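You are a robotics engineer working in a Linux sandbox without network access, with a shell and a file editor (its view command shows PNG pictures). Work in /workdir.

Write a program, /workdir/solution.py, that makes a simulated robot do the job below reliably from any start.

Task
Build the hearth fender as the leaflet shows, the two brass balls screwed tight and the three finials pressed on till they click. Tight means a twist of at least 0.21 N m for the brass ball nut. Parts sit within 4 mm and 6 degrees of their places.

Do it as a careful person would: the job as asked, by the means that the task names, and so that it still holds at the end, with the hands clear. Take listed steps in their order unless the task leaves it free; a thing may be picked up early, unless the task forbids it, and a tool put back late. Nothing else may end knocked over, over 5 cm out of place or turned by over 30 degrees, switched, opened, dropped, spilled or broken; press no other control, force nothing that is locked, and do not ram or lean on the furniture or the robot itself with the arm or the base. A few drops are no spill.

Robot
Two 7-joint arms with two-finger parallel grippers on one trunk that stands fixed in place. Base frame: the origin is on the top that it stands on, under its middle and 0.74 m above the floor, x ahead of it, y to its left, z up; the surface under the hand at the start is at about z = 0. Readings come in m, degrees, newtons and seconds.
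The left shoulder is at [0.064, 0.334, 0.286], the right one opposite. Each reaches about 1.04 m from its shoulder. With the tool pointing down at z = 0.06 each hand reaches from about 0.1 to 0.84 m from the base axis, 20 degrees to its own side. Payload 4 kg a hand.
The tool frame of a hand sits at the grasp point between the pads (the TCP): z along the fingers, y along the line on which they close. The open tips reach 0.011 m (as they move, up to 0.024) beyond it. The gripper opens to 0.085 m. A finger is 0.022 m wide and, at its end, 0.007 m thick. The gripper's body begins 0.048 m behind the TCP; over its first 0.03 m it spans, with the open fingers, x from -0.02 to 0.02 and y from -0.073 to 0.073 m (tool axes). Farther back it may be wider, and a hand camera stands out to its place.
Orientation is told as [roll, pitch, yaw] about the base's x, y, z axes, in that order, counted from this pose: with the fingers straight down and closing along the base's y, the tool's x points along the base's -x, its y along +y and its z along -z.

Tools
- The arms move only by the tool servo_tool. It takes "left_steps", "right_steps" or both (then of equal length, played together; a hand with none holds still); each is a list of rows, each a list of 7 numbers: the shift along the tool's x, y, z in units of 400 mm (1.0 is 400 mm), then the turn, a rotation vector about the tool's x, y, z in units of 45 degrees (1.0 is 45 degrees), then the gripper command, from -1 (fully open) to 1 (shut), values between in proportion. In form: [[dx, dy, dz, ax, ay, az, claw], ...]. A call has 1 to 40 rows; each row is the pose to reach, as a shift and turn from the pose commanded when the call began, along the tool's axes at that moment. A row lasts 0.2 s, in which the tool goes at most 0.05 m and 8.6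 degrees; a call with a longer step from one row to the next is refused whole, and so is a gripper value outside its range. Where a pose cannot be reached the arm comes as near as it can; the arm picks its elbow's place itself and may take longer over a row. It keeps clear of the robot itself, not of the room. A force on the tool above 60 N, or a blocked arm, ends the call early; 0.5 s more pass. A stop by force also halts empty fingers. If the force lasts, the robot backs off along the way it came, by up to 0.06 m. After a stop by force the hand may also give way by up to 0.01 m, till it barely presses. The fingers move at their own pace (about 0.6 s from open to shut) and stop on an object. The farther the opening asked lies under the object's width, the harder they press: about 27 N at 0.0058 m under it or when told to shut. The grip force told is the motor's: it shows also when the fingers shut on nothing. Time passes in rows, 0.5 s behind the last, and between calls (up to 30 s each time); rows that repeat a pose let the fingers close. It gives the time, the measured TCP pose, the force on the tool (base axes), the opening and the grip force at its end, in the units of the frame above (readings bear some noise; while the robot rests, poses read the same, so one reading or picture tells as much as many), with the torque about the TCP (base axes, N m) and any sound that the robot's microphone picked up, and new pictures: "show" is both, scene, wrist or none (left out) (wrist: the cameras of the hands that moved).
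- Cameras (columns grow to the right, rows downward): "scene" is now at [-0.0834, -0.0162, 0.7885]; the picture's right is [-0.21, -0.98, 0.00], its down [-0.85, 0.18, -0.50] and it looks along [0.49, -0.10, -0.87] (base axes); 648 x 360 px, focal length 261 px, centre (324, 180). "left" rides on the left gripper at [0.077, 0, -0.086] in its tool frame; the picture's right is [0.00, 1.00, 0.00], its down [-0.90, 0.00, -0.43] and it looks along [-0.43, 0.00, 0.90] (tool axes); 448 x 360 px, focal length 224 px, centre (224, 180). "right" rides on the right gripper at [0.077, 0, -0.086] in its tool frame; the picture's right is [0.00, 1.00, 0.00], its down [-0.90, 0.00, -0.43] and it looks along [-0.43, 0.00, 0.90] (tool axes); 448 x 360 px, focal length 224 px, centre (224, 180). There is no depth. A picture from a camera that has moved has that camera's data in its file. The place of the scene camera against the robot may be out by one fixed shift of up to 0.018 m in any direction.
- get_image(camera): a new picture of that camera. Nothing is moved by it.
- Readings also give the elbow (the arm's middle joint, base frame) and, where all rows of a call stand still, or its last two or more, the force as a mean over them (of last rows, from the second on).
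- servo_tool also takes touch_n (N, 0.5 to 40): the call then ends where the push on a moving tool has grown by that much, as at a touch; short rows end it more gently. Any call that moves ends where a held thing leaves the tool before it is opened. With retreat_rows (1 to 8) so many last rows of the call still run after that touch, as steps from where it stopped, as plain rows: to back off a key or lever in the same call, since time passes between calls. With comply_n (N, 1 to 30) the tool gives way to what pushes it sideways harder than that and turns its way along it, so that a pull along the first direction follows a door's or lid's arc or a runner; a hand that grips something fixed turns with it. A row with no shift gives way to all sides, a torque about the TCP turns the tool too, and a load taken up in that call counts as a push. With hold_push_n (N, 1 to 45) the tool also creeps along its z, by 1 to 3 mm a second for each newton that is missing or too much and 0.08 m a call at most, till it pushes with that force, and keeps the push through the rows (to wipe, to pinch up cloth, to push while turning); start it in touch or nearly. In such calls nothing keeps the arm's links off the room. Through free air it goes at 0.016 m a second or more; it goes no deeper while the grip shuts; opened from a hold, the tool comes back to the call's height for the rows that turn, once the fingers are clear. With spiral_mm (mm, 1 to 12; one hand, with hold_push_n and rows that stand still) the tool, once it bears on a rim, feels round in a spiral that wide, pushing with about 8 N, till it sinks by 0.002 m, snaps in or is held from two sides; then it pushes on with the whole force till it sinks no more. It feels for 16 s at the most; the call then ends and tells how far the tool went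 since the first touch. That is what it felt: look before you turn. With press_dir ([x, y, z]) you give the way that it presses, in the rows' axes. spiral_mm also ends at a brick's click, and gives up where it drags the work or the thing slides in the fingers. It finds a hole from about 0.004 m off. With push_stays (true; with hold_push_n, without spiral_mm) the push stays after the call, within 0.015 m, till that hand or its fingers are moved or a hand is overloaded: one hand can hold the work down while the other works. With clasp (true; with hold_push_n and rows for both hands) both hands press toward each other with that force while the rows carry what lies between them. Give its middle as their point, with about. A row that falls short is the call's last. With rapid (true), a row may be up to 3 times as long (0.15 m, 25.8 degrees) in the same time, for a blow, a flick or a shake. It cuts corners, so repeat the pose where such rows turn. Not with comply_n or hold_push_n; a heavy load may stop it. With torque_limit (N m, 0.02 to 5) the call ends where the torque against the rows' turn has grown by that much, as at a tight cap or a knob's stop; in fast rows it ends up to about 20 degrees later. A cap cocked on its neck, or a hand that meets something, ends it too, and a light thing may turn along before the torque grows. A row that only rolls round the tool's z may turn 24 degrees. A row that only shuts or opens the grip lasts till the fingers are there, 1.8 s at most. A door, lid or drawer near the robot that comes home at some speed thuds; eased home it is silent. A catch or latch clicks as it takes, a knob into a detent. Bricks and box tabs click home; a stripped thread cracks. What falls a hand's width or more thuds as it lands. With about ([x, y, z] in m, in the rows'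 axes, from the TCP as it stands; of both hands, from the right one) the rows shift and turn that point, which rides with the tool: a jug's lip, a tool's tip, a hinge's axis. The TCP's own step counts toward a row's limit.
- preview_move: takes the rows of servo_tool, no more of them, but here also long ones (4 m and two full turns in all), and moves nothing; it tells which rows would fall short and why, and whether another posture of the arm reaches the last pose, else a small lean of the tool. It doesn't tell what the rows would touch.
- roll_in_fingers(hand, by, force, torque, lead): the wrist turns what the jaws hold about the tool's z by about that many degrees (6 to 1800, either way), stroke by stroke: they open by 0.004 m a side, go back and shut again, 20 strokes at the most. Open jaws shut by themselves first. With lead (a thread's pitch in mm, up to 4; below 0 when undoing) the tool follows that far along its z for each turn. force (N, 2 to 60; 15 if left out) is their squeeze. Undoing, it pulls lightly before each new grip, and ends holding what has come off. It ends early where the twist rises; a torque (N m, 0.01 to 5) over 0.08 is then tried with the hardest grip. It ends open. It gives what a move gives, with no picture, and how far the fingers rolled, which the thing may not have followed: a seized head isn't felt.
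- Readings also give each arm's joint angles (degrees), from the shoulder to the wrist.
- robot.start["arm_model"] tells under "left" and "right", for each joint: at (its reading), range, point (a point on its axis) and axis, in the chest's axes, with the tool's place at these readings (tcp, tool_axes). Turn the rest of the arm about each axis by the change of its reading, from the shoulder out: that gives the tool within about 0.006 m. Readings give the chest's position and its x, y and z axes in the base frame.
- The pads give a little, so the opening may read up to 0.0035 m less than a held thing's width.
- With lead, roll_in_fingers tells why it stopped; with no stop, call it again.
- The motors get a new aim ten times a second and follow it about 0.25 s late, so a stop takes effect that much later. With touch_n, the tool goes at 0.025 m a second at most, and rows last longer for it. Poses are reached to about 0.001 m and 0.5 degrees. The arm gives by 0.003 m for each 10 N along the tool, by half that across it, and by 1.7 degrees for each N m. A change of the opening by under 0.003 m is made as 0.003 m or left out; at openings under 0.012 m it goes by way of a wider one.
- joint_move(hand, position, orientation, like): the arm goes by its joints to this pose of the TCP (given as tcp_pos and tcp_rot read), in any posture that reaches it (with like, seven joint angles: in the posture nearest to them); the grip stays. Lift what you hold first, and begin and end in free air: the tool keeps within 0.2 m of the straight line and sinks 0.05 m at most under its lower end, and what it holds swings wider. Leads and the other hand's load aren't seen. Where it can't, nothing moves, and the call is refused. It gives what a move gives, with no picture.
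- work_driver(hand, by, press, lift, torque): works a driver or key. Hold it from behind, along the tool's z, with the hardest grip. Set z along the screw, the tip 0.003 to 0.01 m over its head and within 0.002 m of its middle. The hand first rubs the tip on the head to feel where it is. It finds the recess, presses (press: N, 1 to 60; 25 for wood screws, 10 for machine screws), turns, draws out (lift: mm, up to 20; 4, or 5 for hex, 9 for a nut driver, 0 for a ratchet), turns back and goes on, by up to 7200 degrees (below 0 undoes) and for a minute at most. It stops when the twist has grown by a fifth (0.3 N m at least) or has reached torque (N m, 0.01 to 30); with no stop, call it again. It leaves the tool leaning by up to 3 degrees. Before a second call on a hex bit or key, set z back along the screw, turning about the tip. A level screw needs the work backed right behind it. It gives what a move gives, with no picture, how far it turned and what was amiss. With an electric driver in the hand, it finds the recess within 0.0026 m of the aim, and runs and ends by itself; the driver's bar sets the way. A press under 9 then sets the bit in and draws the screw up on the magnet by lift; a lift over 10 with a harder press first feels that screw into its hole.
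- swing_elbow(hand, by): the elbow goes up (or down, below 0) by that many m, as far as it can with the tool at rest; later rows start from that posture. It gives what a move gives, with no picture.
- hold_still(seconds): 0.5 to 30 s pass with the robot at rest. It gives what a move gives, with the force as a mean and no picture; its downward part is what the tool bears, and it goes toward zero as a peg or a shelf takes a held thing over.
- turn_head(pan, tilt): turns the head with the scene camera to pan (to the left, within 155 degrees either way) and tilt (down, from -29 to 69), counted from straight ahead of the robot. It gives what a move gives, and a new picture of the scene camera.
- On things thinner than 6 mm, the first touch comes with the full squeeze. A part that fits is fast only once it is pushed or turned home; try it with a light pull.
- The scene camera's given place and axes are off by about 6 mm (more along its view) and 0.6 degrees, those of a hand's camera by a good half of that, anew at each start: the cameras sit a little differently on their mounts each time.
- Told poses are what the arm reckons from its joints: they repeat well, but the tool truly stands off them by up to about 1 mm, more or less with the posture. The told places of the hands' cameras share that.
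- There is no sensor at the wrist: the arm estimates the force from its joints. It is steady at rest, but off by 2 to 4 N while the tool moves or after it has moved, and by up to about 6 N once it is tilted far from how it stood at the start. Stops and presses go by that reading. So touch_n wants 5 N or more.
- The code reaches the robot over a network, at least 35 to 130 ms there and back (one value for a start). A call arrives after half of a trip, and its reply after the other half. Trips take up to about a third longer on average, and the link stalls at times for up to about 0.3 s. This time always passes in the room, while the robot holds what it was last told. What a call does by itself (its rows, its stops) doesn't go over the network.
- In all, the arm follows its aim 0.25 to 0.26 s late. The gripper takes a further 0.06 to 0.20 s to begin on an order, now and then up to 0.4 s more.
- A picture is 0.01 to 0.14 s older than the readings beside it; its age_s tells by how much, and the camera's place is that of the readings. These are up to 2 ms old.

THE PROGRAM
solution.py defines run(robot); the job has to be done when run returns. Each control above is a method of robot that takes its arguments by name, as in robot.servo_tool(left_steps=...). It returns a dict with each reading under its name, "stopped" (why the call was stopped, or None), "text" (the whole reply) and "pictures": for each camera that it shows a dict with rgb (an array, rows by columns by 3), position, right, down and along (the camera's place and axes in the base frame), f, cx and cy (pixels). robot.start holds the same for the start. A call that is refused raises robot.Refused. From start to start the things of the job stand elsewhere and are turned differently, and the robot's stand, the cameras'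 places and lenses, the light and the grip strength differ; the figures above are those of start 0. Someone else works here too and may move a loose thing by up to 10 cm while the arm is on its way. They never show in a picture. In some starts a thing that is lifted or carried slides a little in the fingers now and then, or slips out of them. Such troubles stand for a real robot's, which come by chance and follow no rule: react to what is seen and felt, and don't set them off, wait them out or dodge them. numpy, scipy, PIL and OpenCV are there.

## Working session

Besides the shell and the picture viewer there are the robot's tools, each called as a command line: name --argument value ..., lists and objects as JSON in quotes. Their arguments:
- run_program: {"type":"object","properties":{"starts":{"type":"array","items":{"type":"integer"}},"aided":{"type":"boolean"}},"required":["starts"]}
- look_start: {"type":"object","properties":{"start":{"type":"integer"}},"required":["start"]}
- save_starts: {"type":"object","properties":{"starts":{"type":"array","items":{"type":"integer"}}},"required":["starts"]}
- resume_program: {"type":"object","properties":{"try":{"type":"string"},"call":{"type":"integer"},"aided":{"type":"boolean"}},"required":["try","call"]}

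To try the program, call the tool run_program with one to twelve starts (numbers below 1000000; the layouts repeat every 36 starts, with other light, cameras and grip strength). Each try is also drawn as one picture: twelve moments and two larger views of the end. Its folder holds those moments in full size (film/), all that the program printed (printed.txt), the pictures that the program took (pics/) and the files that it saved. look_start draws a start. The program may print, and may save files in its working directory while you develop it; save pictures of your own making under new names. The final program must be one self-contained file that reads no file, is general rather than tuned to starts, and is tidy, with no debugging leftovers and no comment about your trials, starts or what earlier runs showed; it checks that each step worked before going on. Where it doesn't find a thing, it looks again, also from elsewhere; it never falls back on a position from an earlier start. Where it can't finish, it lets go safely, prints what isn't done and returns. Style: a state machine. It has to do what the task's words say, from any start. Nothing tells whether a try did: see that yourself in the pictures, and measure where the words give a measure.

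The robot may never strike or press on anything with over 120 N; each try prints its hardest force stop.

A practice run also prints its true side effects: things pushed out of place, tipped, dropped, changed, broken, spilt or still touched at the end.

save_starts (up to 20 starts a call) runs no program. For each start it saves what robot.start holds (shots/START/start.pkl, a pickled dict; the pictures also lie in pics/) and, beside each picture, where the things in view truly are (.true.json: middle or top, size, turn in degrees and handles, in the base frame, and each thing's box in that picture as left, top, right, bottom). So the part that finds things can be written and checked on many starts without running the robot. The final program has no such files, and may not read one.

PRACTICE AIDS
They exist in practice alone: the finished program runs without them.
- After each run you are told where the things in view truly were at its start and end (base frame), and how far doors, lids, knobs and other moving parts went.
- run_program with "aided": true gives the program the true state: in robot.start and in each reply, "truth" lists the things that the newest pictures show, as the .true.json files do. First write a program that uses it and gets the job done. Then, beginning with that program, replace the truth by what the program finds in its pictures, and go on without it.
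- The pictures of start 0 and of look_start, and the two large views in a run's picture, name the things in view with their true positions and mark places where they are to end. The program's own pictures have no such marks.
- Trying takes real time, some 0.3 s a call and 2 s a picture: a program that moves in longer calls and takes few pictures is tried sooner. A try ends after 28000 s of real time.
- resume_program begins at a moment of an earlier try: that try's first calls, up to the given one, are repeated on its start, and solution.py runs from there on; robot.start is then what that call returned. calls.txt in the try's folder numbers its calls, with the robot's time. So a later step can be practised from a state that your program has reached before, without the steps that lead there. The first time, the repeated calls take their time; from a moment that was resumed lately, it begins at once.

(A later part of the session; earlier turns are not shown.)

```bash
cd /workdir && cat src/h_job.py
```

```text
# ----------------------------------------------------------------------------- the state machine

MOST_SETBACKS, MOST_STATES, MOST_DETOURS, MOST_SURVEYS = 30, 1200, 12, 4
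MARGINS = 3 * MM, 0.5 * MM, -2.5 * MM           # around the hand; with the last it may brush a neighbour
RESTS_AT = {NUT: 7.5 * MM, FINIAL: 2 * MM}      # over its seat, before it is turned or pressed
# A part that has slid in the fingers seems to stay high; up to so many mm it can only be down all the same.
SLIDE = {POST: 22, TWISTED: 22, KNUCKLED: 22, CHANNEL: 12, BRASS: 9, RING: 16, NUT: 3.2, FINIAL: 4.5}
# Tries aside: mm across the line on which the fingers close, mm along it, and degrees of turn.
PECKS = {**dict.fromkeys(BARS, [(3, 0, 0), (-3, 0, 0), (6, 0, 0), (-6, 0, 0), (0, 3, 0), (0, -3, 0)]),
         **dict.fromkeys(RAILS, [(0, 0, 1), (0, 0, -1)]),
         RING: [(1, 0, 0), (-1, 0, 0)],
         NUT: [(3, 0, 0), (-3, 0, 0)],
         FINIAL: [3 * heading(degrees) for degrees in (0, 180, 60, 240, 120, 300)]}
STRAIGHT = (0, 0, 0)
TWIST, PITCH_MM = 0.4, 1.25


class Job:
    """Each state does one thing, checks it, and returns the state that comes next."""

    def __init__(self, robot):
        self.link = Link(robot)
        left, right = self.arms = Arm(self.link, "left"), Arm(self.link, "right")
        left.other, right.other = right, left
        self.sight = Sight(self.link, self.arms)
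        self.move = self.put = self.twin = None
        self.failed = []            # reaches that did not work: (arm, tool pose)
        self.doubted = []           # places of things that have just had a second look
        self.suspects = []          # places where something has gone wrong
        self.studied = set()        # nuts and finials whose tilt is known
        self.surveys = 0            # since the last part went in
        self.detours = 0            # moves since then, or since the last survey

    @property
    def scene(self):
        return self.sight.scene

    def run(self):
        state, setbacks = self.begin, 0
        for _ in range(MOST_STATES):
            try:
                state = state()
            except (Setback, self.link.refused) as setback:
                print(f"Setback: {setback}")
                setbacks += 1
                state = self.recover if self.sight.calibrated else self.begin
            if state is None or setbacks > MOST_SETBACKS:
                break
        self.finish()

    def suspect(self, place):
        self.suspects = [p for p in self.suspects if np.hypot(*(p - place)[:2]) > 0.1] + [place]

    def is_first_doubt(self, thing):
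        """Whether a thing that is not seen well where it should be has had no second look there yet."""
        is_first = all(np.linalg.norm(thing.middle - place) > 0.012 for place in self.doubted)
        self.doubted.append(thing.middle)
        return is_first

    # ---- finding things and choosing a move

    def begin(self):
        for arm in self.arms:
            self.sight.park(arm)
        self.sight.find_bench()
        return self.survey

    def survey(self):
        self.surveys += 1
        if self.surveys > MOST_SURVEYS:
            return None
        self.failed, self.studied, self.detours = [], set(), 0
        self.sight.survey()
        if not self.sight.calibrated:
            return self.survey
        x, y, _ = self.scene.base.middle
        self.link.call("turn_head", pan=float(np.degrees(np.arctan2(y, x + 0.1))), tilt=60)
        return self.choose

    def choose(self):
        """Find the next move of the leaflet's first unfinished step."""
        slots = self.scene.next_slots
        if not slots:
            return None
        parts = self.scene.loose(slots[0].shape)
        if slots[0].shape in RESTS_AT and not self.studied.issuperset(parts):
            return self.study
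        self.detours += 1
        for margin in MARGINS if parts and self.detours <= MOST_DETOURS else ():
            self.move = next(self.moves(slots, margin), None)
            if self.move:
                return self.approach
        return self.survey

    def study(self):
        """Look at the nuts or the finials from the sides, to see how each of them is tilted."""
        scene = self.scene
        for part in scene.loose(scene.next_slots[0].shape):
            if part not in self.studied:
                before, pictures = part.pose, self.sight.views(self.arms, part.middle, 3, 0.2, dip=45)
                if not pictures or orient(part, pictures, scene.without(part)) < SURE:
                    part.pose = before
                    if self.is_first_doubt(part):
                        self.suspect(part.middle)
                self.studied.add(part)
        return self.look_again

    def moves(self, slots, margin):
        """Moves that bring the job on: straight into a slot, to a better grip, or clearing the way."""
        scene = self.scene

        def planner(part):
            return Planner(scene, self.arms, part, self.failed, margin)

        def out_of_the_way(parts):
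            return filter(None, (planner(part).by_regrip(None) for part in parts if not scene.stands_in_rack(part)))

        for slot in slots:
            yield from filter(None, (planner(part).direct(slot) for part in scene.loose() if scene.is_on(part, slot)))
        for slot in slots:
            yield from out_of_the_way(blockers(Thing(slot.shape, scene.seat(slot)), slot.rise, scene.loose(), None))
            planners = [planner(part) for part in scene.loose(slot.shape)]
            free = [p for p in planners if not blockers(p.part, 0.05, scene.loose(), p.part)]
            yield from sorted(filter(None, (p.direct(slot) for p in free)), key=lambda move: move.cost)
            yield from filter(None, (p.by_regrip(slot) for p in free))
        wanted = scene.loose(*(slot.shape for slot in slots))
        for part in wanted:
            gaps = {other: gap(other, [part]) for other in scene.loose() if other is not part}
            yield from out_of_the_way(sorted((other for other in gaps if gaps[other] < 0.035), key=gaps.get))
        yield from out_of_the_way(wanted if margin < MM and self.detours == 1 else ())

    # ---- taking a part

    def approach(self):
        """Go before the part, and see from there whether it still lies as planned."""
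        move, arm = self.move, self.move.arm
        self.put, move.part.pose = None, move.start
        arm.set_fingers(move.pick.opening)
        if not (self.sight.go(arm, move.pick.postures) and arm.glide(move.pick.poses[0], rest=1)
                and arm.can_glide(*move.pick.poses[1:])):
            self.failed.append((arm, move.pick.poses[1]))
            return self.choose
        if not self.sight.watch_part(move.part, self.sight.picture(arm)) and self.is_first_doubt(move.part):
            raise Setback(f"the {move.part.shape.name} is not where it was")
        return self.grip

    def grip(self):
        move = self.move
        arm, part, width = move.arm, move.part, move.hold.width
        tool = off_the_bench(part.pose @ move.grip, width)
        arm.glide(tool @ shift(z=-0.045))
        arm.glide(tool, 0.005, rest=1, touch_n=10)
        if apart(arm.tool, tool)[0] > 3 * MM:
            self.failed.append((arm, tool))
            raise Setback(f"the fingers met something at the {part.shape.name}")
        if apart(arm.tool, tool)[0] > 0.7 * MM:
            arm.glide(tool, rest=1)
        offset = (inverse(arm.tool) @ tool)[:3, 3] * (1, 0, 1)
        arm.set_fingers(0)
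        if not move.is_held:
            raise Setback(f"the fingers did not shut on the {part.shape.name}")
        arm.load = Thing(part.shape, shift(*offset) @ inverse(tool) @ part.pose)
        self.scene.things.remove(part)
        self.studied.discard(part)
        if not (move.slot and self.scene.is_on(part, move.slot)):
            return self.lift
        self.put = Reach(arm, move.pick.poses[::-1], None, move.pick.opening, 0)
        self.twin = min(twins(part.shape), key=lambda twin: apart(move.goal @ twin, part.pose)[1])
        return self.insert

    def lift(self):
        poses = self.move.pick.poses
        came_free = self.pull_up(shift(z=poses[2][2, 3] - poses[1][2, 3]) @ self.move.arm.tool)
        self.check_grip()
        if not came_free:
            raise Setback(f"the {self.move.part.shape.name} does not come free")
        return self.bring

    def pull_up(self, top):
        """Take the part up to a tool pose; a rail on the bars gives way to them. Tells whether it came free."""
        arm = self.move.arm
        if arm.load.shape not in RAILS or arm.held.middle[2] < BASE_TOP + 0.05:
            return arm.glide(top, 0.005, rest=1, touch_n=18)
        for _ in range(8):
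            left = top[2, 3] - arm.tool[2, 3]
            if left < 2 * MM or not self.move.is_held:
                return True
            arm.glide(shift(z=min(0.02 - left, 0)) @ top, 0.002, comply_n=3)
        return False

    def check_grip(self):
        if not self.move.is_held:
            raise Setback(f"the {self.move.part.shape.name} has slipped out")

    # ---- putting it in its place

    def bring(self):
        """Take the part over its goal, planning for the way in which it really sits in the fingers."""
        move, arm = self.move, self.move.arm
        for margin in MARGINS[:2]:
            planner = Planner(self.scene, [arm], arm.held, self.failed, margin)
            station = planner.seat(move.slot) if move.slot else planner.station(move.goal, False)
            found = station.leaving(arm, inverse(arm.load.pose), move.hold.width, 8)
            if found:
                break
        else:
            return self.put_aside
        _, self.put, self.twin = found
        move.goal = station.pose
        arrived = self.sight.go(arm, self.put.postures) and arm.glide(self.put.poses[0], rest=1)
        self.check_grip()
        if not (arrived and arm.can_glide(*self.put.poses[1:])):
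            self.failed.append((arm, self.put.poses[1]))
            return self.bring
        return self.align if move.slot else self.set_down

    def put_aside(self):
        """Choose a free place for the part in the fingers; best it stands or lies there as it did before."""
        move, arm = self.move, self.move.arm
        planner = Planner(self.scene, [arm], arm.held, self.failed, MM)
        if move.part.shape in BARS and move.tries:
            lying, put = planner.tipping(move.hold)
            if put and self.sight.go(arm, put.postures):
                move.goal, move.slot, self.put, self.twin = lying, None, put, np.eye(4)
                return self.tip_over
        places = itertools.chain.from_iterable(planner.resting_places(any_way=True))
        for at in sorted(places, key=lambda at: abs(at[2, 2] - move.part.pose[2, 2]) > 0.5) + [move.part.pose]:
            if planner.station(at, False).leaving(arm, inverse(arm.load.pose), move.hold.width, 8):
                move.goal, move.slot, move.tries = at, None, 0
                return self.bring
        return None

    def over(self, height, peck=STRAIGHT):
        """The tool pose that holds the part so high over its goal."""
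        move = self.move
        goal = self.scene.seat(move.slot) if move.slot else move.goal
        closing = unit(self.put.poses[1][:3, 1] * (1, 1, 0))
        aside = (peck[0] * np.cross(closing, EZ) + peck[1] * closing) * MM
        nudged = shift(*goal[:3, 3] + aside + height * EZ) @ turn(EZ, peck[2]) @ pose(goal[:3, :3])
        return nudged @ self.twin @ inverse(move.arm.load.pose)

    def height(self):
        """How far the part is over its goal."""
        return self.move.arm.tool[2, 3] - self.over(0)[2, 3]

    def look_at_load(self):
        """See how the part sits in the fingers, and come back over the goal. Tells whether the plan still holds."""
        arm, planned, height = self.move.arm, self.over(0), self.height()
        self.sight.watch_load(arm)
        self.check_grip()
        return np.less(apart(planned, self.over(0)), (0.02, 8)).all() and arm.glide(self.over(height), rest=1)

    def look_at_fender(self):
        """Fit the fender under the part in the fingers. Tells whether the plan still holds."""
        scene, arm, planned = self.scene, self.move.arm, self.over(0)
        guides = [scene.base] if self.move.slot.shape in BARS else scene.mounted
        if not self.sight.watch_fender(arm, self.sight.picture(arm), guides) and self.is_first_doubt(scene.base):
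            raise Setback("the fender is not where it was")
        return np.less(apart(planned, self.over(0)), (0.01, 8)).all()

    def align(self):
        slot, arm = self.move.slot, self.move.arm
        self.link.sounds = ""
        if not (self.look_at_load() and self.look_at_fender()):
            return self.bring
        if slot.rise - slot.entry > 0.05:
            arm.glide(self.over(slot.rise))
            came_down = arm.glide(self.over(slot.entry + 0.015), rest=1, touch_n=10)
            self.check_grip()
            if not (came_down and self.look_at_fender()):
                return self.withdraw
        return self.insert

    def lower(self, peck):
        """Take the part down till it touches."""
        move, arm = self.move, self.move.arm
        arm.glide(self.over(self.height(), peck))
        for height, step, rest in ((move.entry + 3 * MM, 0.004, 1), (move.entry + MM, 0.004, 0),
                                   (RESTS_AT.get(move.part.shape, 0) - 9 * MM, 0.003, 0)):
            if height < self.height() and not arm.glide(self.over(height, peck), step, rest, touch_n=8):
                break

    def work_down(self, peck):
        """Rub a rail or a ring round its goal in widening circles, and follow it down each time that it sinks."""
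        arm, shape, radius = self.move.arm, self.move.part.shape, 2
        oval, down = (0.3, 2.2 * MM) if shape is RING else (1, 3 * MM)
        circle = np.array([self.scene.base.pose[:3, :3] @ (heading(k) * (oval, 1, 1)) for k in range(0, 360, 30)])
        while self.move.is_held and self.height() > down and radius <= (5 if self.height() < SLIDE[shape] * MM else 8):
            height = self.height()
            arm.rub(8, (self.over(height, peck) - arm.tool)[:3, 3] + radius * MM * circle)
            radius += 1
            if self.height() < height - 3 * MM:
                self.lower(peck)
                radius = 2
        arm.glide(self.over(self.height(), peck))

    def insert(self):
        """Lower the part; where it stays high, feel for the way in, or try a little aside."""
        move, arm, shape = self.move, self.move.arm, self.move.part.shape
        rest = RESTS_AT.get(shape, 0)
        most = rest + SLIDE[shape] * MM
        for peck in (STRAIGHT, *PECKS[shape]):
            if peck is not STRAIGHT and not self.pull_up(self.over(max(move.entry, self.height()) + 8 * MM)):
                break
            self.lower(peck)
            if shape in (*RAILS, RING) and move.slot and self.height() > 2.2 * MM:
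                self.work_down(peck)
            elif rest + 3 * MM < self.height() < move.entry - 4 * MM:
                arm.press(14)
            if shape is NUT and self.height() > most:
                arm.press(10, 3, spiral_mm=4)
            self.check_grip()
            if self.height() < rest - 7 * MM:
                break       # it has gone down beside its place
            if self.height() < most:
                return {NUT: self.screw, FINIAL: self.click}.get(shape, self.release)
        return self.withdraw

    def rise(self):
        """Take the part up, clear of its goal. Tells whether it came free."""
        move, tool = self.move, self.move.arm.tool
        if not self.put or np.hypot(*(self.over(0) - tool)[:2, 3]) > 0.02:
            return self.pull_up(shift(z=0.03) @ tool)
        way = move.slot.rise - self.height() if move.slot else self.put.poses[0][2, 3] - tool[2, 3]
        return way < 0.01 or self.pull_up(self.over(self.height() + way))

    def withdraw(self):
        """Go up again, and look anew for another try."""
        move, arm = self.move, self.move.arm
        came_free = self.rise()
        self.check_grip()
        move.tries += 1
        if move.tries > 1 or not came_free:
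            self.failed.append((arm, self.put.poses[1]))
            raise Setback(f"the {move.part.shape.name} does not go in")
        return self.bring

    def roll(self, degrees):
        """Turn the nut in the fingers. Gives the robot's account of it."""
        torque, lead = (TWIST, PITCH_MM) if degrees > 0 else (1.5 * TWIST, -PITCH_MM)
        told = self.link.call("roll_in_fingers", hand=self.move.arm.side, by=degrees, force=30, torque=torque,
                              lead=lead)["text"]
        if "hold nothing" in told or "shut on nothing" in told:
            raise Setback("the nut has left the fingers")
        return told

    def screw(self):
        """Turn the nut down till it is tight on the rail."""
        start = self.height()
        for calls in range(8):
            before = self.height()
            if "torque asked" in self.roll(1080):
                return self.release if self.height() < max(3 * MM, start - 5.5 * MM) else self.unscrew
            if self.height() < start - 13 * MM or (calls > 1 and self.height() > before - MM):
                break
        return self.unscrew

    def unscrew(self):
        """Take off a nut that has seized on its way, or has not taken the thread."""
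        for _ in range(5):
            if "come off" in self.roll(-1080):
                break
        self.move.arm.set_fingers(0)
        self.move.tries += 1
        return self.withdraw

    def click(self):
        """Press the finial on, harder and harder till it clicks; one that is on already holds a light pull."""
        arm = self.move.arm
        for force in (18, 26, 34, 42):
            arm.press(force, 6)
            if "snap" in self.link.sounds or "click" in self.link.sounds:
                return self.release
        arm.ease()
        is_fast = not arm.glide(shift(z=0.012) @ arm.tool, 0.001, touch_n=8)
        return self.release if is_fast else self.withdraw

    def set_down(self):
        if not self.look_at_load():
            return self.bring
        if self.move.entry:
            return self.insert
        self.move.arm.glide(self.over(-0.5 * MM), 0.004, rest=1, touch_n=7)
        self.check_grip()
        return self.release

    def tip_over(self):
        """Stand a bar that goes into no hole on the bench, and lay it down; it swivels between the pads."""
        arm, (upright, lying, _) = self.move.arm, self.put.poses
        arm.glide(shift(z=-0.08) @ upright, 0.004, touch_n=7)
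        for share in (0.6, 0.9):
            arm.rub(6, np.linspace(0, share, 30)[:, None] * (lying - arm.tool)[:3, 3])
        arm.glide(off_the_bench(shift(z=-0.02) @ lying, self.move.hold.width), 0.004, touch_n=22)
        self.check_grip()
        return self.release

    def release(self):
        scene, move, arm = self.scene, self.move, self.move.arm
        move.part.pose = move.goal @ self.twin
        arm.ease()
        arm.set_fingers(max(self.put.opening, arm.gap))
        arm.load = None
        if move.slot:
            scene.mount(move.slot, move.part)
        else:
            scene.things.append(move.part)
        back = inverse(self.put.poses[1]) @ self.put.poses[2]
        if not arm.glide(shift(z=8 * MM) @ arm.tool @ back, 0.01, rest=1, touch_n=15):
            raise Setback("the hand does not come clear")
        return self.count if move.slot and move.slot.shape in RESTS_AT else self.verify

    def verify(self):
        """See that the part has stayed where it was let go."""
        scene, move = self.scene, self.move
        part, pictures = move.part, [self.sight.picture(move.arm)]
        pictures += self.sight.views([move.arm], part.middle, 1, taken=pictures)
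        if not move.slot:
            if examine(part, pictures, scene.things) < SURE:
                self.suspect(part.middle)
            return self.look_again
        if not (scene.sits(move.slot, pictures) or self.sight.check_slot(move.slot)):
            raise Setback(f"the {part.shape.name} does not sit in its place")
        return self.count

    def count(self):
        print(f"Step {self.move.slot.step}: a {self.move.part.shape.name} is in place")
        self.failed, self.doubted, self.surveys, self.detours = [], [], 0, 0
        if "thud" in self.link.sounds:
            self.suspect(self.scene.base.middle)
        return self.look_again

    # ---- when things go wrong

    def recover(self):
        """Get the hand clear, and have it set aside what it still holds."""
        for arm in self.sight.out:
            place = arm.tool[:3, 3]
            self.suspect(place)
            if arm.load and self.move.is_held and self.rise() and self.move.is_held:
                return self.put_aside
            arm.load = None
            arm.ease()
            arm.set_fingers(arm.gap + 0.01)
            if place[2] < 0.3:
                arm.glide(arm.tool @ shift(z=-0.06), touch_n=15)
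        return self.look_again

    def look_again(self):
        """Bring the scene up to date where something has gone wrong."""
        while self.suspects:
            self.studied.clear()
            self.sight.look_around(self.suspects.pop())
        return self.choose

    def finish(self):
        """Lay down what a hand still holds, take the arms away, and tell what is left undone."""
        for arm in self.arms:
            try:
                if arm.load:
                    arm.glide(shift(z=-arm.tool[2, 3]) @ arm.tool, 0.005, touch_n=8)
                    arm.set_fingers(arm.gap + 0.012)
                    arm.load = None
                    arm.glide(arm.tool @ shift(z=-APPROACH), touch_n=15)
                self.sight.park(arm)
            except (Setback, self.link.refused) as setback:
                print(f"Setback: {setback}")
        undone = [slot for slot in (self.scene.slots if self.scene else fender_slots()) if slot.part is None]
        print("Not done: " + ", ".join(f"{slot.shape.name} (step {slot.step})" for slot in undone) if undone
              else "The fender is built.")


def run(robot):
    Job(robot).run()
```

```bash
cd /workdir && cat src/a_geometry.py src/b1_shapes.py src/d_scene.py
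```

```text
"""Builds the hearth fender of the leaflet with two arms.

The program is a state machine (class Job). It finds the parts by fitting models of them to its
pictures, plans its grips and paths against these models, and checks each step by feel and sight.
All lengths are in metres, all poses are 4 x 4 matrices in the base frame.
"""
import contextlib
import functools
import heapq
import itertools
import warnings

import cv2
import numpy as np
from scipy import ndimage
from scipy.spatial import cKDTree
from scipy.spatial.transform import Rotation

warnings.filterwarnings("ignore", "Gimbal lock")

MM = 0.001
EX, EY, EZ = np.eye(3)


class Setback(Exception):
    """A step did not work as planned; the state machine looks again and repeats it."""


# ----------------------------------------------------------------------------- poses

def unit(v):
    v = np.asarray(v, float)
    return v / np.maximum(np.linalg.norm(v, axis=-1, keepdims=True), 1e-12)


def pose(rotation=np.eye(3), position=(0, 0, 0)):
    result = np.eye(4)
    result[:3, :3], result[:3, 3] = rotation, position
    return result


def shift(x=0.0, y=0.0, z=0.0):
    return pose(position=(x, y, z))


def turn(axis, degrees):
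    return pose(Rotation.from_rotvec(np.radians(degrees) * unit(axis)).as_matrix())


def inverse(t):
    return pose(t[:3, :3].T, -t[:3, :3].T @ t[:3, 3])


def carry(t, points):
    """Points moved by a pose, or by each of a stack of poses."""
    points = np.asarray(points, float)
    if t.ndim == 2:
        return points @ t[:3, :3].T + t[:3, 3]
    return points @ t[:, :3, :3].transpose(0, 2, 1) + t[:, None, :3, 3]


def aimed(z, x, position=(0, 0, 0)):
    """The pose with this z axis whose x axis is as near to x as can be."""
    z = unit(z)
    y = unit(np.cross(z, x))
    return pose(np.column_stack([np.cross(y, z), y, z]), position)


def heading(degrees):
    return np.array([np.cos(np.radians(degrees)), np.sin(np.radians(degrees)), 0.0])


def angle(u, v):
    return np.degrees(np.arccos(np.clip(np.sum(unit(u) * unit(v), axis=-1), -1, 1)))


def rotvec(rotation):
    return Rotation.from_matrix(rotation).as_rotvec()


def apart(a, b):
    """Distance and angle (degrees) between two poses."""
    return (np.linalg.norm(a[:3, 3] - b[:3, 3]),
            np.degrees(np.linalg.norm(rotvec(a[:3, :3].T @ b[:3, :3]))))


def between(a, b, share):
    spin = Rotation.from_rotvec(share * rotvec(a[:3, :3].T @ b[:3, :3])).as_matrix()
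    return pose(a[:3, :3] @ spin, a[:3, 3] + share * (b[:3, 3] - a[:3, 3]))


def line(a, b, step, swing=8.0):
    """Poses from a (left out) to b, no more than step and swing degrees apart."""
    distance, degrees = apart(a, b)
    count = max(1, int(np.ceil(max(distance / step, degrees / swing))))
    return [between(a, b, k / count) for k in range(1, count + 1)]
# ----------------------------------------------------------------------------- shapes

class Solid:
    """A convex solid along its z axis. A station is (z, half width[, half depth]) in mm."""

    def __init__(self, stations, at=np.eye(4), round_=False):
        rows = np.array([(s[0], s[1], s[-1]) for s in stations], float) * MM
        phases = np.arange(20) * np.pi / 10
        rim = (np.column_stack([np.cos(phases), np.sin(phases)]) if round_
               else np.array([(1, 1), (-1, 1), (-1, -1), (1, -1)]))
        self.faces = [carry(at, np.column_stack([rim * row[1:], np.full(len(rim), row[0])]))
                      for row in rows]
        self.vertices = np.vstack(self.faces)
        self.frame = at @ shift(z=(rows[0, 0] + rows[-1, 0]) / 2)
        self.half = np.array([rows[:, 1].max(), rows[:, 2].max(), abs(rows[-1, 0] - rows[0, 0]) / 2])
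        self.round, self.rows = round_, rows - (rows[[0, -1], 0].mean(), 0, 0)
        last = len(self.vertices) - 4
        self.creases = [] if round_ else [pair for k in range(4) for pair in (
            (k, (k + 1) % 4), (last + k, last + (k + 1) % 4), (last - 4 + k, last + k))]

    def distance(self, points):
        """About how far the points lie outside, below zero inside."""
        x, y, z = carry(inverse(self.frame), points).T
        wide, deep = (np.interp(z, self.rows[:, 0], self.rows[:, k]) for k in (1, 2))
        aside = np.hypot(x, y) - wide if self.round else np.maximum(np.abs(x) - wide, np.abs(y) - deep)
        return np.maximum(aside, np.abs(z) - self.half[2])

    def spheres(self):
        """Rows of (x, y, z, radius) that fill the solid, with its corners."""
        radius = self.half.min()
        spans = [np.linspace(radius - h, h - radius, int(np.ceil((h - radius) / max(radius, 5 * MM))) + 1)
                 for h in self.half]
        centres = np.array(list(itertools.product(*spans)))
        if self.round:
            centres = centres[np.hypot(centres[:, 0], centres[:, 1]) <= self.half[0] - radius + MM]
        corners = self.vertices[::5] if self.round else self.vertices
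        return np.vstack([np.column_stack([carry(self.frame, centres), np.full(len(centres), radius)]),
                          np.column_stack([corners, np.zeros(len(corners))])])


def box(x, y, z):
    """A box between these (low, high) bounds in mm."""
    half = (x[1] - x[0]) / 2, (y[1] - y[0]) / 2
    return Solid([(z[0], *half), (z[1], *half)], shift(np.mean(x) * MM, np.mean(y) * MM))


def lathe(stations, at=np.eye(4)):
    return Solid(stations, at, round_=True)


def strut(start, end, half, depth=None):
    """A rod between two points in mm: round, or a box that is depth deep to each side along x."""
    start, end = np.array(start, float), np.array(end, float)
    way = end - start
    at = aimed(way, EX if abs(unit(way)[0]) < 0.9 else EY, start * MM)
    size = (half,) if depth is None else (depth, half)
    return Solid([(0, *size), (np.linalg.norm(way), *size)], at, round_=depth is None)


class Shape:
    """Solids of one colour, with holes that go through and pits that do not."""

    def __init__(self, name, tone, solids, holes=(), pits=()):
        self.name, self.tone = name, tone
        self.solids, self.holes, self.pits = list(solids), list(holes), list(pits)
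        self.vertices = np.vstack([s.vertices for s in self.solids])
        self.middle = (self.vertices.min(0) + self.vertices.max(0)) / 2
        self.spheres = np.vstack([s.spheres() for s in self.solids])

    def distance(self, points):
        outside = np.min([s.distance(points) for s in self.solids], 0)
        for hole in self.holes:
            outside = np.maximum(outside, -hole.distance(points * (1, 1, 0) + hole.frame[2, 3] * EZ).clip(None, 3 * MM))
        return outside


PLACES = (-120, -60, 0, 60, 120)        # mm along the base, where the bars stand
RACK_PLACES = (-96, -48, 0, 48, 96)
BASE_TOP, SOCKET_FLOOR, RACK_TOP, RACK_FLOOR = 46 * MM, 16 * MM, 40 * MM, 8 * MM
KNUCKLE, COLLAR, SHOULDER, BAR_LENGTH = 75 * MM, 118 * MM, 174 * MM, 197 * MM      # above a bar's foot
RAIL_THICKNESS, RING_RADIUS, BALL_MIDDLE, BUD_BELLY = 8 * MM, 23.3 * MM, 20 * MM, 18 * MM


def squares(places, low, high, half):
    return [box((x - half, x + half), (-half, half), (low, high)) for x in places]


def make_base():
    solids = [box((-145, 145), (-16, 16), (12, 46))]
    for x in (-90, 90):
        solids.append(box((x - 10, x + 10), (-59, 59), (0, 10)))
        solids += [strut((x - 10, y, 10), (x + 10, y, 10), 10) for y in (-59, 59)]
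    return Shape("fender base", "iron", solids, pits=squares(PLACES, 16, 44.2, 6.5))


SHANK = Solid([(0, 5), (1, 6), (173, 6)])
PIN = lathe([(173, 4), (191.5, 4), (197, 2)])
BASE = make_base()
FEET = Shape("ends of the base's feet", "iron", [box((x - 10, x + 10), (y - 14, y + 14), (0, 12))
                                                 for x in (-90, 90) for y in (-54, 54)])
POST = Shape("collared post", "iron", [SHANK, Solid([(106, 11), (118, 11)]),
                                       lathe([(173, 4), (194.5, 4), (196, 2.8)])])
TWISTED = Shape("twisted bar", "iron", [SHANK, lathe([(42, 7.3), (104, 7.3)]), PIN])
KNUCKLED = Shape("knuckled bar", "iron", [
    SHANK, PIN, lathe([(64, 9), (71, 14.7), (79, 14.7), (86, 9)]),
    lathe([(57, 7), (59, 10.3), (62, 10.3)]), lathe([(88, 10.3), (91, 10.3), (93, 7)])])
CHANNEL = Shape("channel rail", "iron",
                [box((-140, 140), (-13, 13), (0, 8)), box((-140, 140), (9, 13), (8, 12)),
                 box((-140, 140), (-13, -9), (8, 12))], holes=squares(PLACES, 0, 8, 7.2))
BRASS = Shape("brass rail", "brass", [box((-140, 140), (-12, 12), (0, 8))],
              holes=[lathe([(0, 4.6), (8, 4.6)], shift(x * MM)) for x in PLACES])
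RING = Shape("forged ring", "iron", [lathe([(-6, 23.3), (6, 23.3)])],
             holes=[lathe([(-6, 19.3), (6, 19.3)])])
NUT = Shape("brass ball nut", "brass", [
    lathe([(0, 8.5), (7, 8.5)]),
    lathe([(6, 8.5), (12, 13.3), (17, 15.3), (23, 15.3), (29, 12.5), (33, 8), (35, 3)])])
FINIAL = Shape("bud finial", "iron", [
    lathe([(0, 9), (7, 9)]), lathe([(6, 8.8), (12, 11.4), (17, 12), (24, 10.6)]),
    lathe([(24, 10.6), (32, 7.3), (42, 1.8)])])
RACK = Shape("bar block", "wood", [box((-120, 120), (-40, 40), (0, 40))])
RING_BLOCK = Shape("ring block", "wood", [box((-112, 112), (-25, 25), (0, 16))])
LEAFLET = Shape("leaflet", "iron", [strut((0, 1, 1), (0, 152, 264), 1, 210), box((-210, 210), (0, 193), (0, 1))])
BARS, RAILS, ROUND = (POST, TWISTED, KNUCKLED), (CHANNEL, BRASS), (RING, NUT, FINIAL)
FIXTURES = {BASE: 1, RACK: 1, RING_BLOCK: 1}
PARTS = {CHANNEL: 1, BRASS: 1, KNUCKLED: 1, POST: 2, TWISTED: 2, NUT: 2, RING: 4, FINIAL: 3}

FULL_GAP = 0.0853


def tip_reach(gap):
    """How far the finger tips reach beyond the TCP."""
    return (np.sqrt(57.15 ** 2 - (gap / MM / 2 - 5.9) ** 2) - 32.95) * MM


@functools.cache
def hand_shape(gap_mm):
    """The gripper with its camera and the wrist, in the tool frame."""
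    half, tip = gap_mm / 2, tip_reach(gap_mm * MM) / MM
    solids = [box((-20, 20), (-18, 18), (-62, -48)), box((-20, 20), (-41, 41), (-100, -62)),
              lathe([(-275, 40), (-100, 39)]), box((-56, -30), (-20, 20), (-122, -82)),
              box((60, 101), (-22, 22), (-115, -82)), box((35, 92), (-48, 48), (-182, -128))]
    for side in (1, -1):
        knuckle = (0, side * (half + 26), tip - 46)
        crank = (0, side * 62, -88 + 0.28 * (85 - gap_mm))
        solids += [box((-11, 11), sorted((side * half, side * (half + 7))), (tip - 38, tip)),
                   box((-8, 8), sorted((side * (half + 7), side * (half + 12))), (tip - 38, tip - 8)),
                   strut((0, side * (half + 3), tip - 44), (0, side * (half + 31), tip - 46), 7, 13.5),
                   strut((0, side * 12.7, -77), (0, side * (half + 7), tip - 42), 6, 19.5),
                   strut(knuckle, crank, 7, 13.5)]
    return Shape("hand", None, solids)


class Thing:
    """A shape at a pose."""

    def __init__(self, shape, at):
        self.shape, self.pose, self.score = shape, at, 1.0

    @property
    def middle(self):
        return carry(self.pose, self.shape.middle)

    @property
    def top(self):
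        return carry(self.pose, self.shape.vertices)[:, 2].max()


MAST = Thing(Shape("mast", None, [lathe([(0, 48), (50, 48)]), box((-90, 60), (-30, 30), (50, 115)),
                                  strut((-15, 0, 110), (-160, 0, 700), 19)]), np.eye(4))
HEAD = Thing(Shape("head", None, [box((-250, -50), (-100, 100), (700, 860))]), np.eye(4))


class Obstacles:
    """The solids of some things as boxes and cylinders, for distances and lines of sight."""

    def __init__(self, things):
        placed = [(t.pose @ s.frame, s) for t in things for s in t.shape.solids]
        frames = np.array([f for f, _ in placed]).reshape(-1, 4, 4)
        self.rotation, self.centre = frames[:, :3, :3], frames[:, :3, 3]
        self.half = np.array([s.half for _, s in placed]).reshape(-1, 3)
        self.round = np.array([s.round for _, s in placed], bool)

    def distance(self, points, which):
        """Signed distance of each stack of points from the solid with the same index in which."""
        local = np.abs((points - self.centre[which, None]) @ self.rotation[which])
        round_ = self.round[which]
        local[round_, :, 0] = np.hypot(local[round_, :, 0], local[round_, :, 1])
        excess = local - self.half[which, None]
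        excess[round_, :, 1] = -1
        return np.sqrt((np.maximum(excess, 0) ** 2).sum(-1)) + np.minimum(excess.max(-1), 0)

    def clearance(self, centres, radii, most=0.04):
        """For each stack of spheres the free room around it, up to most."""
        free = np.full(len(centres), most)
        if not len(self.half):
            return free
        low, high = centres.min(1), centres.max(1)
        span = np.einsum("kij,kj->ki", np.abs(self.rotation), self.half) + most + radii.max()
        near = ((self.centre + span > low[:, None]) & (self.centre - span < high[:, None])).all(-1)
        stack, which = np.nonzero(near)
        for k in range(0, len(stack), 400):
            part = slice(k, k + 400)
            np.minimum.at(free, stack[part], (self.distance(centres[stack[part]], which[part]) - radii).min(1))
        return free

    def hides(self, eye, points, grow=0.0):
        """For each solid, which points lie behind it, seen from the eye."""
        hidden = np.zeros((len(self.half), len(points)), bool)
        if not hidden.size:
            return hidden
        view, to_solids = unit(unit(points - eye).mean(0)), self.centre - eye
        size = np.linalg.norm(self.half + grow, axis=1) / np.linalg.norm(to_solids, axis=1)
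        near = (size > 1) | (angle(to_solids, view) - np.degrees(np.arcsin(size.clip(0, 1)))
                             < angle(points - eye, view).max())
        half = (self.half * np.where(self.round[:, None], (0.87, 0.87, 1), 1) + grow)[near, None]
        origin = -to_solids[near, None] @ self.rotation[near]
        rays = (points - eye) @ self.rotation[near] + 1e-12
        first, second = (-half - origin) / rays, (half - origin) / rays
        enter, leave = np.minimum(first, second).max(-1), np.maximum(first, second).min(-1)
        short = 1 - (grow + 1.5 * MM) / np.linalg.norm(points - eye, axis=1)
        hidden[near] = (enter < leave) & (enter > 0) & (enter < short)
        return hidden
# ----------------------------------------------------------------------------- the fender and the scene

PIN_TOP = SOCKET_FLOOR + BAR_LENGTH
CHANNEL_SEAT, BRASS_SEAT = SOCKET_FLOOR + COLLAR, SOCKET_FLOOR + SHOULDER


class Slot:
    """The place of one part in the fender."""

    def __init__(self, step, shape, x, z, lowest=0.0):
        self.step, self.shape, self.part = step, shape, None
        self.at = shift(x * MM, 0, z) @ turn(EX, 90 * (shape is RING))
        self.entry = (BASE_TOP if shape in BARS else PIN_TOP) - z + lowest     # over its seat, it meets the fender here
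        self.rise = PIN_TOP - z + lowest + 0.03                                # and is well clear of all of it here


def fender_slots():
    """The steps of the leaflet."""
    top = BRASS_SEAT + RAIL_THICKNESS
    return ([Slot(2, POST, x, SOCKET_FLOOR) for x in (-120, 120)]
            + [Slot(3, KNUCKLED if x == 0 else TWISTED, x, SOCKET_FLOOR) for x in (0, -60, 60)]
            + [Slot(4, CHANNEL, 0, CHANNEL_SEAT)]
            + [Slot(5, RING, x, CHANNEL_SEAT + RAIL_THICKNESS + RING_RADIUS, RING_RADIUS) for x in (-30, 30, -90, 90)]
            + [Slot(6, BRASS, 0, BRASS_SEAT)]
            + [Slot(7, NUT, x, top) for x in (-120, 120)]
            + [Slot(8, FINIAL, x, top) for x in (0, -60, 60)])


class Scene:
    """What is known to be where. A part in the fingers is not among its things."""

    def __init__(self, bench):
        self.bench, self.things, self.clutter = bench, [], Clutter()
        self.slots, self.phantoms = fender_slots(), []

    def of(self, *shapes):
        return [thing for thing in self.things if thing.shape in shapes]

    def without(self, *things):
        return [thing for thing in self.things if thing not in things]

    @property
    def base(self):
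        return self.of(BASE)[0]

    @property
    def mounted(self):
        return [slot.part for slot in self.slots if slot.part]

    @property
    def has_leaflet(self):
        """Whether the leaflet that stands by the base is known; another job's stands farther off."""
        return any(np.linalg.norm(leaflet.middle - self.base.middle) < 0.5 for leaflet in self.of(LEAFLET))

    @property
    def next_slots(self):
        """The open slots of the leaflet's first unfinished step."""
        open_slots = [slot for slot in self.slots if slot.part is None]
        return [slot for slot in open_slots if slot.step == open_slots[0].step]

    def loose(self, *shapes):
        return [thing for thing in self.of(*(shapes or PARTS)) if thing not in self.mounted]

    def missing(self, shape):
        return {**FIXTURES, **PARTS}[shape] - len(self.of(shape))

    def seat(self, slot):
        return self.base.pose @ slot.at

    def is_on(self, part, slot):
        """Whether a part has been left on its way down into a slot."""
        seated = Thing(slot.shape, self.seat(slot))
        way = part.middle - seated.middle
        return (part.shape is slot.shape and np.hypot(*way[:2]) < 7 * MM and way[2] > -5 * MM
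                and min(apart(seated.pose @ twin, part.pose)[1] for twin in twins(part.shape)) < 12)

    def put_fender(self, at):
        """Set the base flat on the bench at this pose, with all that is built on it."""
        self.base.pose = aimed(EZ, at[:3, 0], at[:3, 3] * (1, 1, 0))
        for slot in self.slots:
            if slot.part:
                slot.part.pose = self.seat(slot)

    def mount(self, slot, part):
        slot.part, part.pose = part, self.seat(slot)
        self.things.append(part)

    def doubt(self, thing):
        """Another job's hardware lies beyond the bar block; the bench's edge or a close look may speak against a thing."""
        doubt = 0.4 * sum(p.shape is thing.shape and np.linalg.norm(p.middle - thing.middle) < 0.012
                          for p in self.phantoms)
        doubt += 0.3 * (not self.bench.contains(thing.middle, 0.04))
        doubt += 0.3 * (thing.shape in PARTS and np.hypot(*thing.middle[:2]) > 1.0)
        if thing.shape in ROUND and self.of(RACK):
            way = (self.of(RACK)[0].middle - self.base.middle) * (1, 1, 0)
            doubt += 0.25 * ((thing.middle - self.base.middle) @ way > way @ way)
        return doubt

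    def search(self, shapes, pictures, low=(-0.15, -0.95), high=(1.15, 0.9), least=SURE):
        """Add what the pictures show of the missing things of these shapes."""
        for shape in shapes:
            if self.missing(shape):
                field = Field(shape.tone, pictures, self.things, self.bench, low, high)
                self.things += discover(shape, self.missing(shape), field, pictures, self.things, self.doubt,
                                        least if shape in PARTS else SURE / 2)

    def search_leaflets(self, pictures):
        """Find the leaflets, and by them the wall."""
        others, found = self.without(*self.of(LEAFLET)), []
        fits = [*self.of(LEAFLET), *leaflets_along(self.bench.walls, pictures, others)]
        for fit in sorted(fits, key=lambda fit: -fit.score):
            if fit.score > 0.48 and all(np.linalg.norm(fit.middle - other.middle) > 0.42 for other in found):
                found.append(fit)
        self.things = others + found
        if found:
            self.bench.keep_wall_behind(found[0])

    def search_slots(self, pictures):
        """Add the missing parts that have been left in or over their slots."""
        for slot in self.next_slots:
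            if self.missing(slot.shape):
                trials = [Thing(slot.shape, shift(z=z) @ self.seat(slot)) for z in np.arange(0, slot.entry + 0.01, 0.008)]
                views = best_views(trials[0], pictures, 4)
                part = max(trials, key=lambda trial: np.subtract(*likeness(trial, views, self.things)))
                if examine(part, views, self.things) > SURE and not overlaps(part, self.loose()):
                    self.things.append(part)

    def read_rack(self, pictures):
        """Tell anew which bars stand in the block, if the pictures show that."""
        for rack in self.of(RACK):
            views = side_views(rack, pictures)
            if views:
                self.things = [thing for thing in self.things if not self.stands_in_rack(thing)]
                self.things += bars_in_rack(rack, {kind: self.missing(kind) for kind in BARS}, views, self.things)

    def stands_in_rack(self, thing):
        return thing.shape in BARS and thing.pose[2, 2] > 0.95 and any(
            rack.shape.distance(carry(inverse(rack.pose), thing.pose[None, :3, 3]))[0] < 0 for rack in self.of(RACK))

    def in_doubt(self, part):
        """Whether a part is poorly seen, lies on something or lies among unknown things."""
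        if self.stands_in_rack(part):
            return False
        spheres = part.shape.spheres
        crowded = self.clutter.clearance(carry(part.pose[None], spheres[:, :3]), spheres[:, 3])[0] < 0.02
        return crowded or part.score < (0.6 if part.shape in RAILS else 0.85) or nearest_rest(part)[1] > MM

    def sits(self, slot, pictures, benefit=-5):
        """Whether the pictures show a slot's part in its place."""
        trial, others = Thing(slot.shape, self.seat(slot)), self.without(slot.part)
        adjust([trial], pictures, freedom(2, 2, 2, 3, 3, 4 if slot.shape is RING else 1), 2.5 * MM, others)
        return (np.linalg.norm(trial.middle - slot.part.middle) < 4.5 * MM
                and angle(trial.pose[:3, 2], slot.part.pose[:3, 2]) < 6
                and fills(trial, pictures, others, benefit) and kind_of(trial, pictures, others) is slot.shape)

    def review(self, pictures):
        """Fit the known things anew where the pictures show them well, and forget those that are gone."""
        standing = [thing for thing in self.things if self.stands_in_rack(thing)]
        for thing in self.without(self.base, *self.mounted, *standing, *self.of(LEAFLET)):
            views, before = best_views(thing, pictures, 4), thing.pose
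            if agreement(thing, views, self.things)[1] < 1.2:
                continue
            riders = standing if thing.shape is RACK else []
            if examine(thing, views, self.things) < (SURE if thing.shape in PARTS else SURE / 2):
                self.things = self.without(thing, *riders)
                if thing.shape in PARTS and thing.score < SURE / 2:
                    self.phantoms.append(thing)
            for bar in riders:
                bar.pose = thing.pose @ inverse(before) @ bar.pose
```

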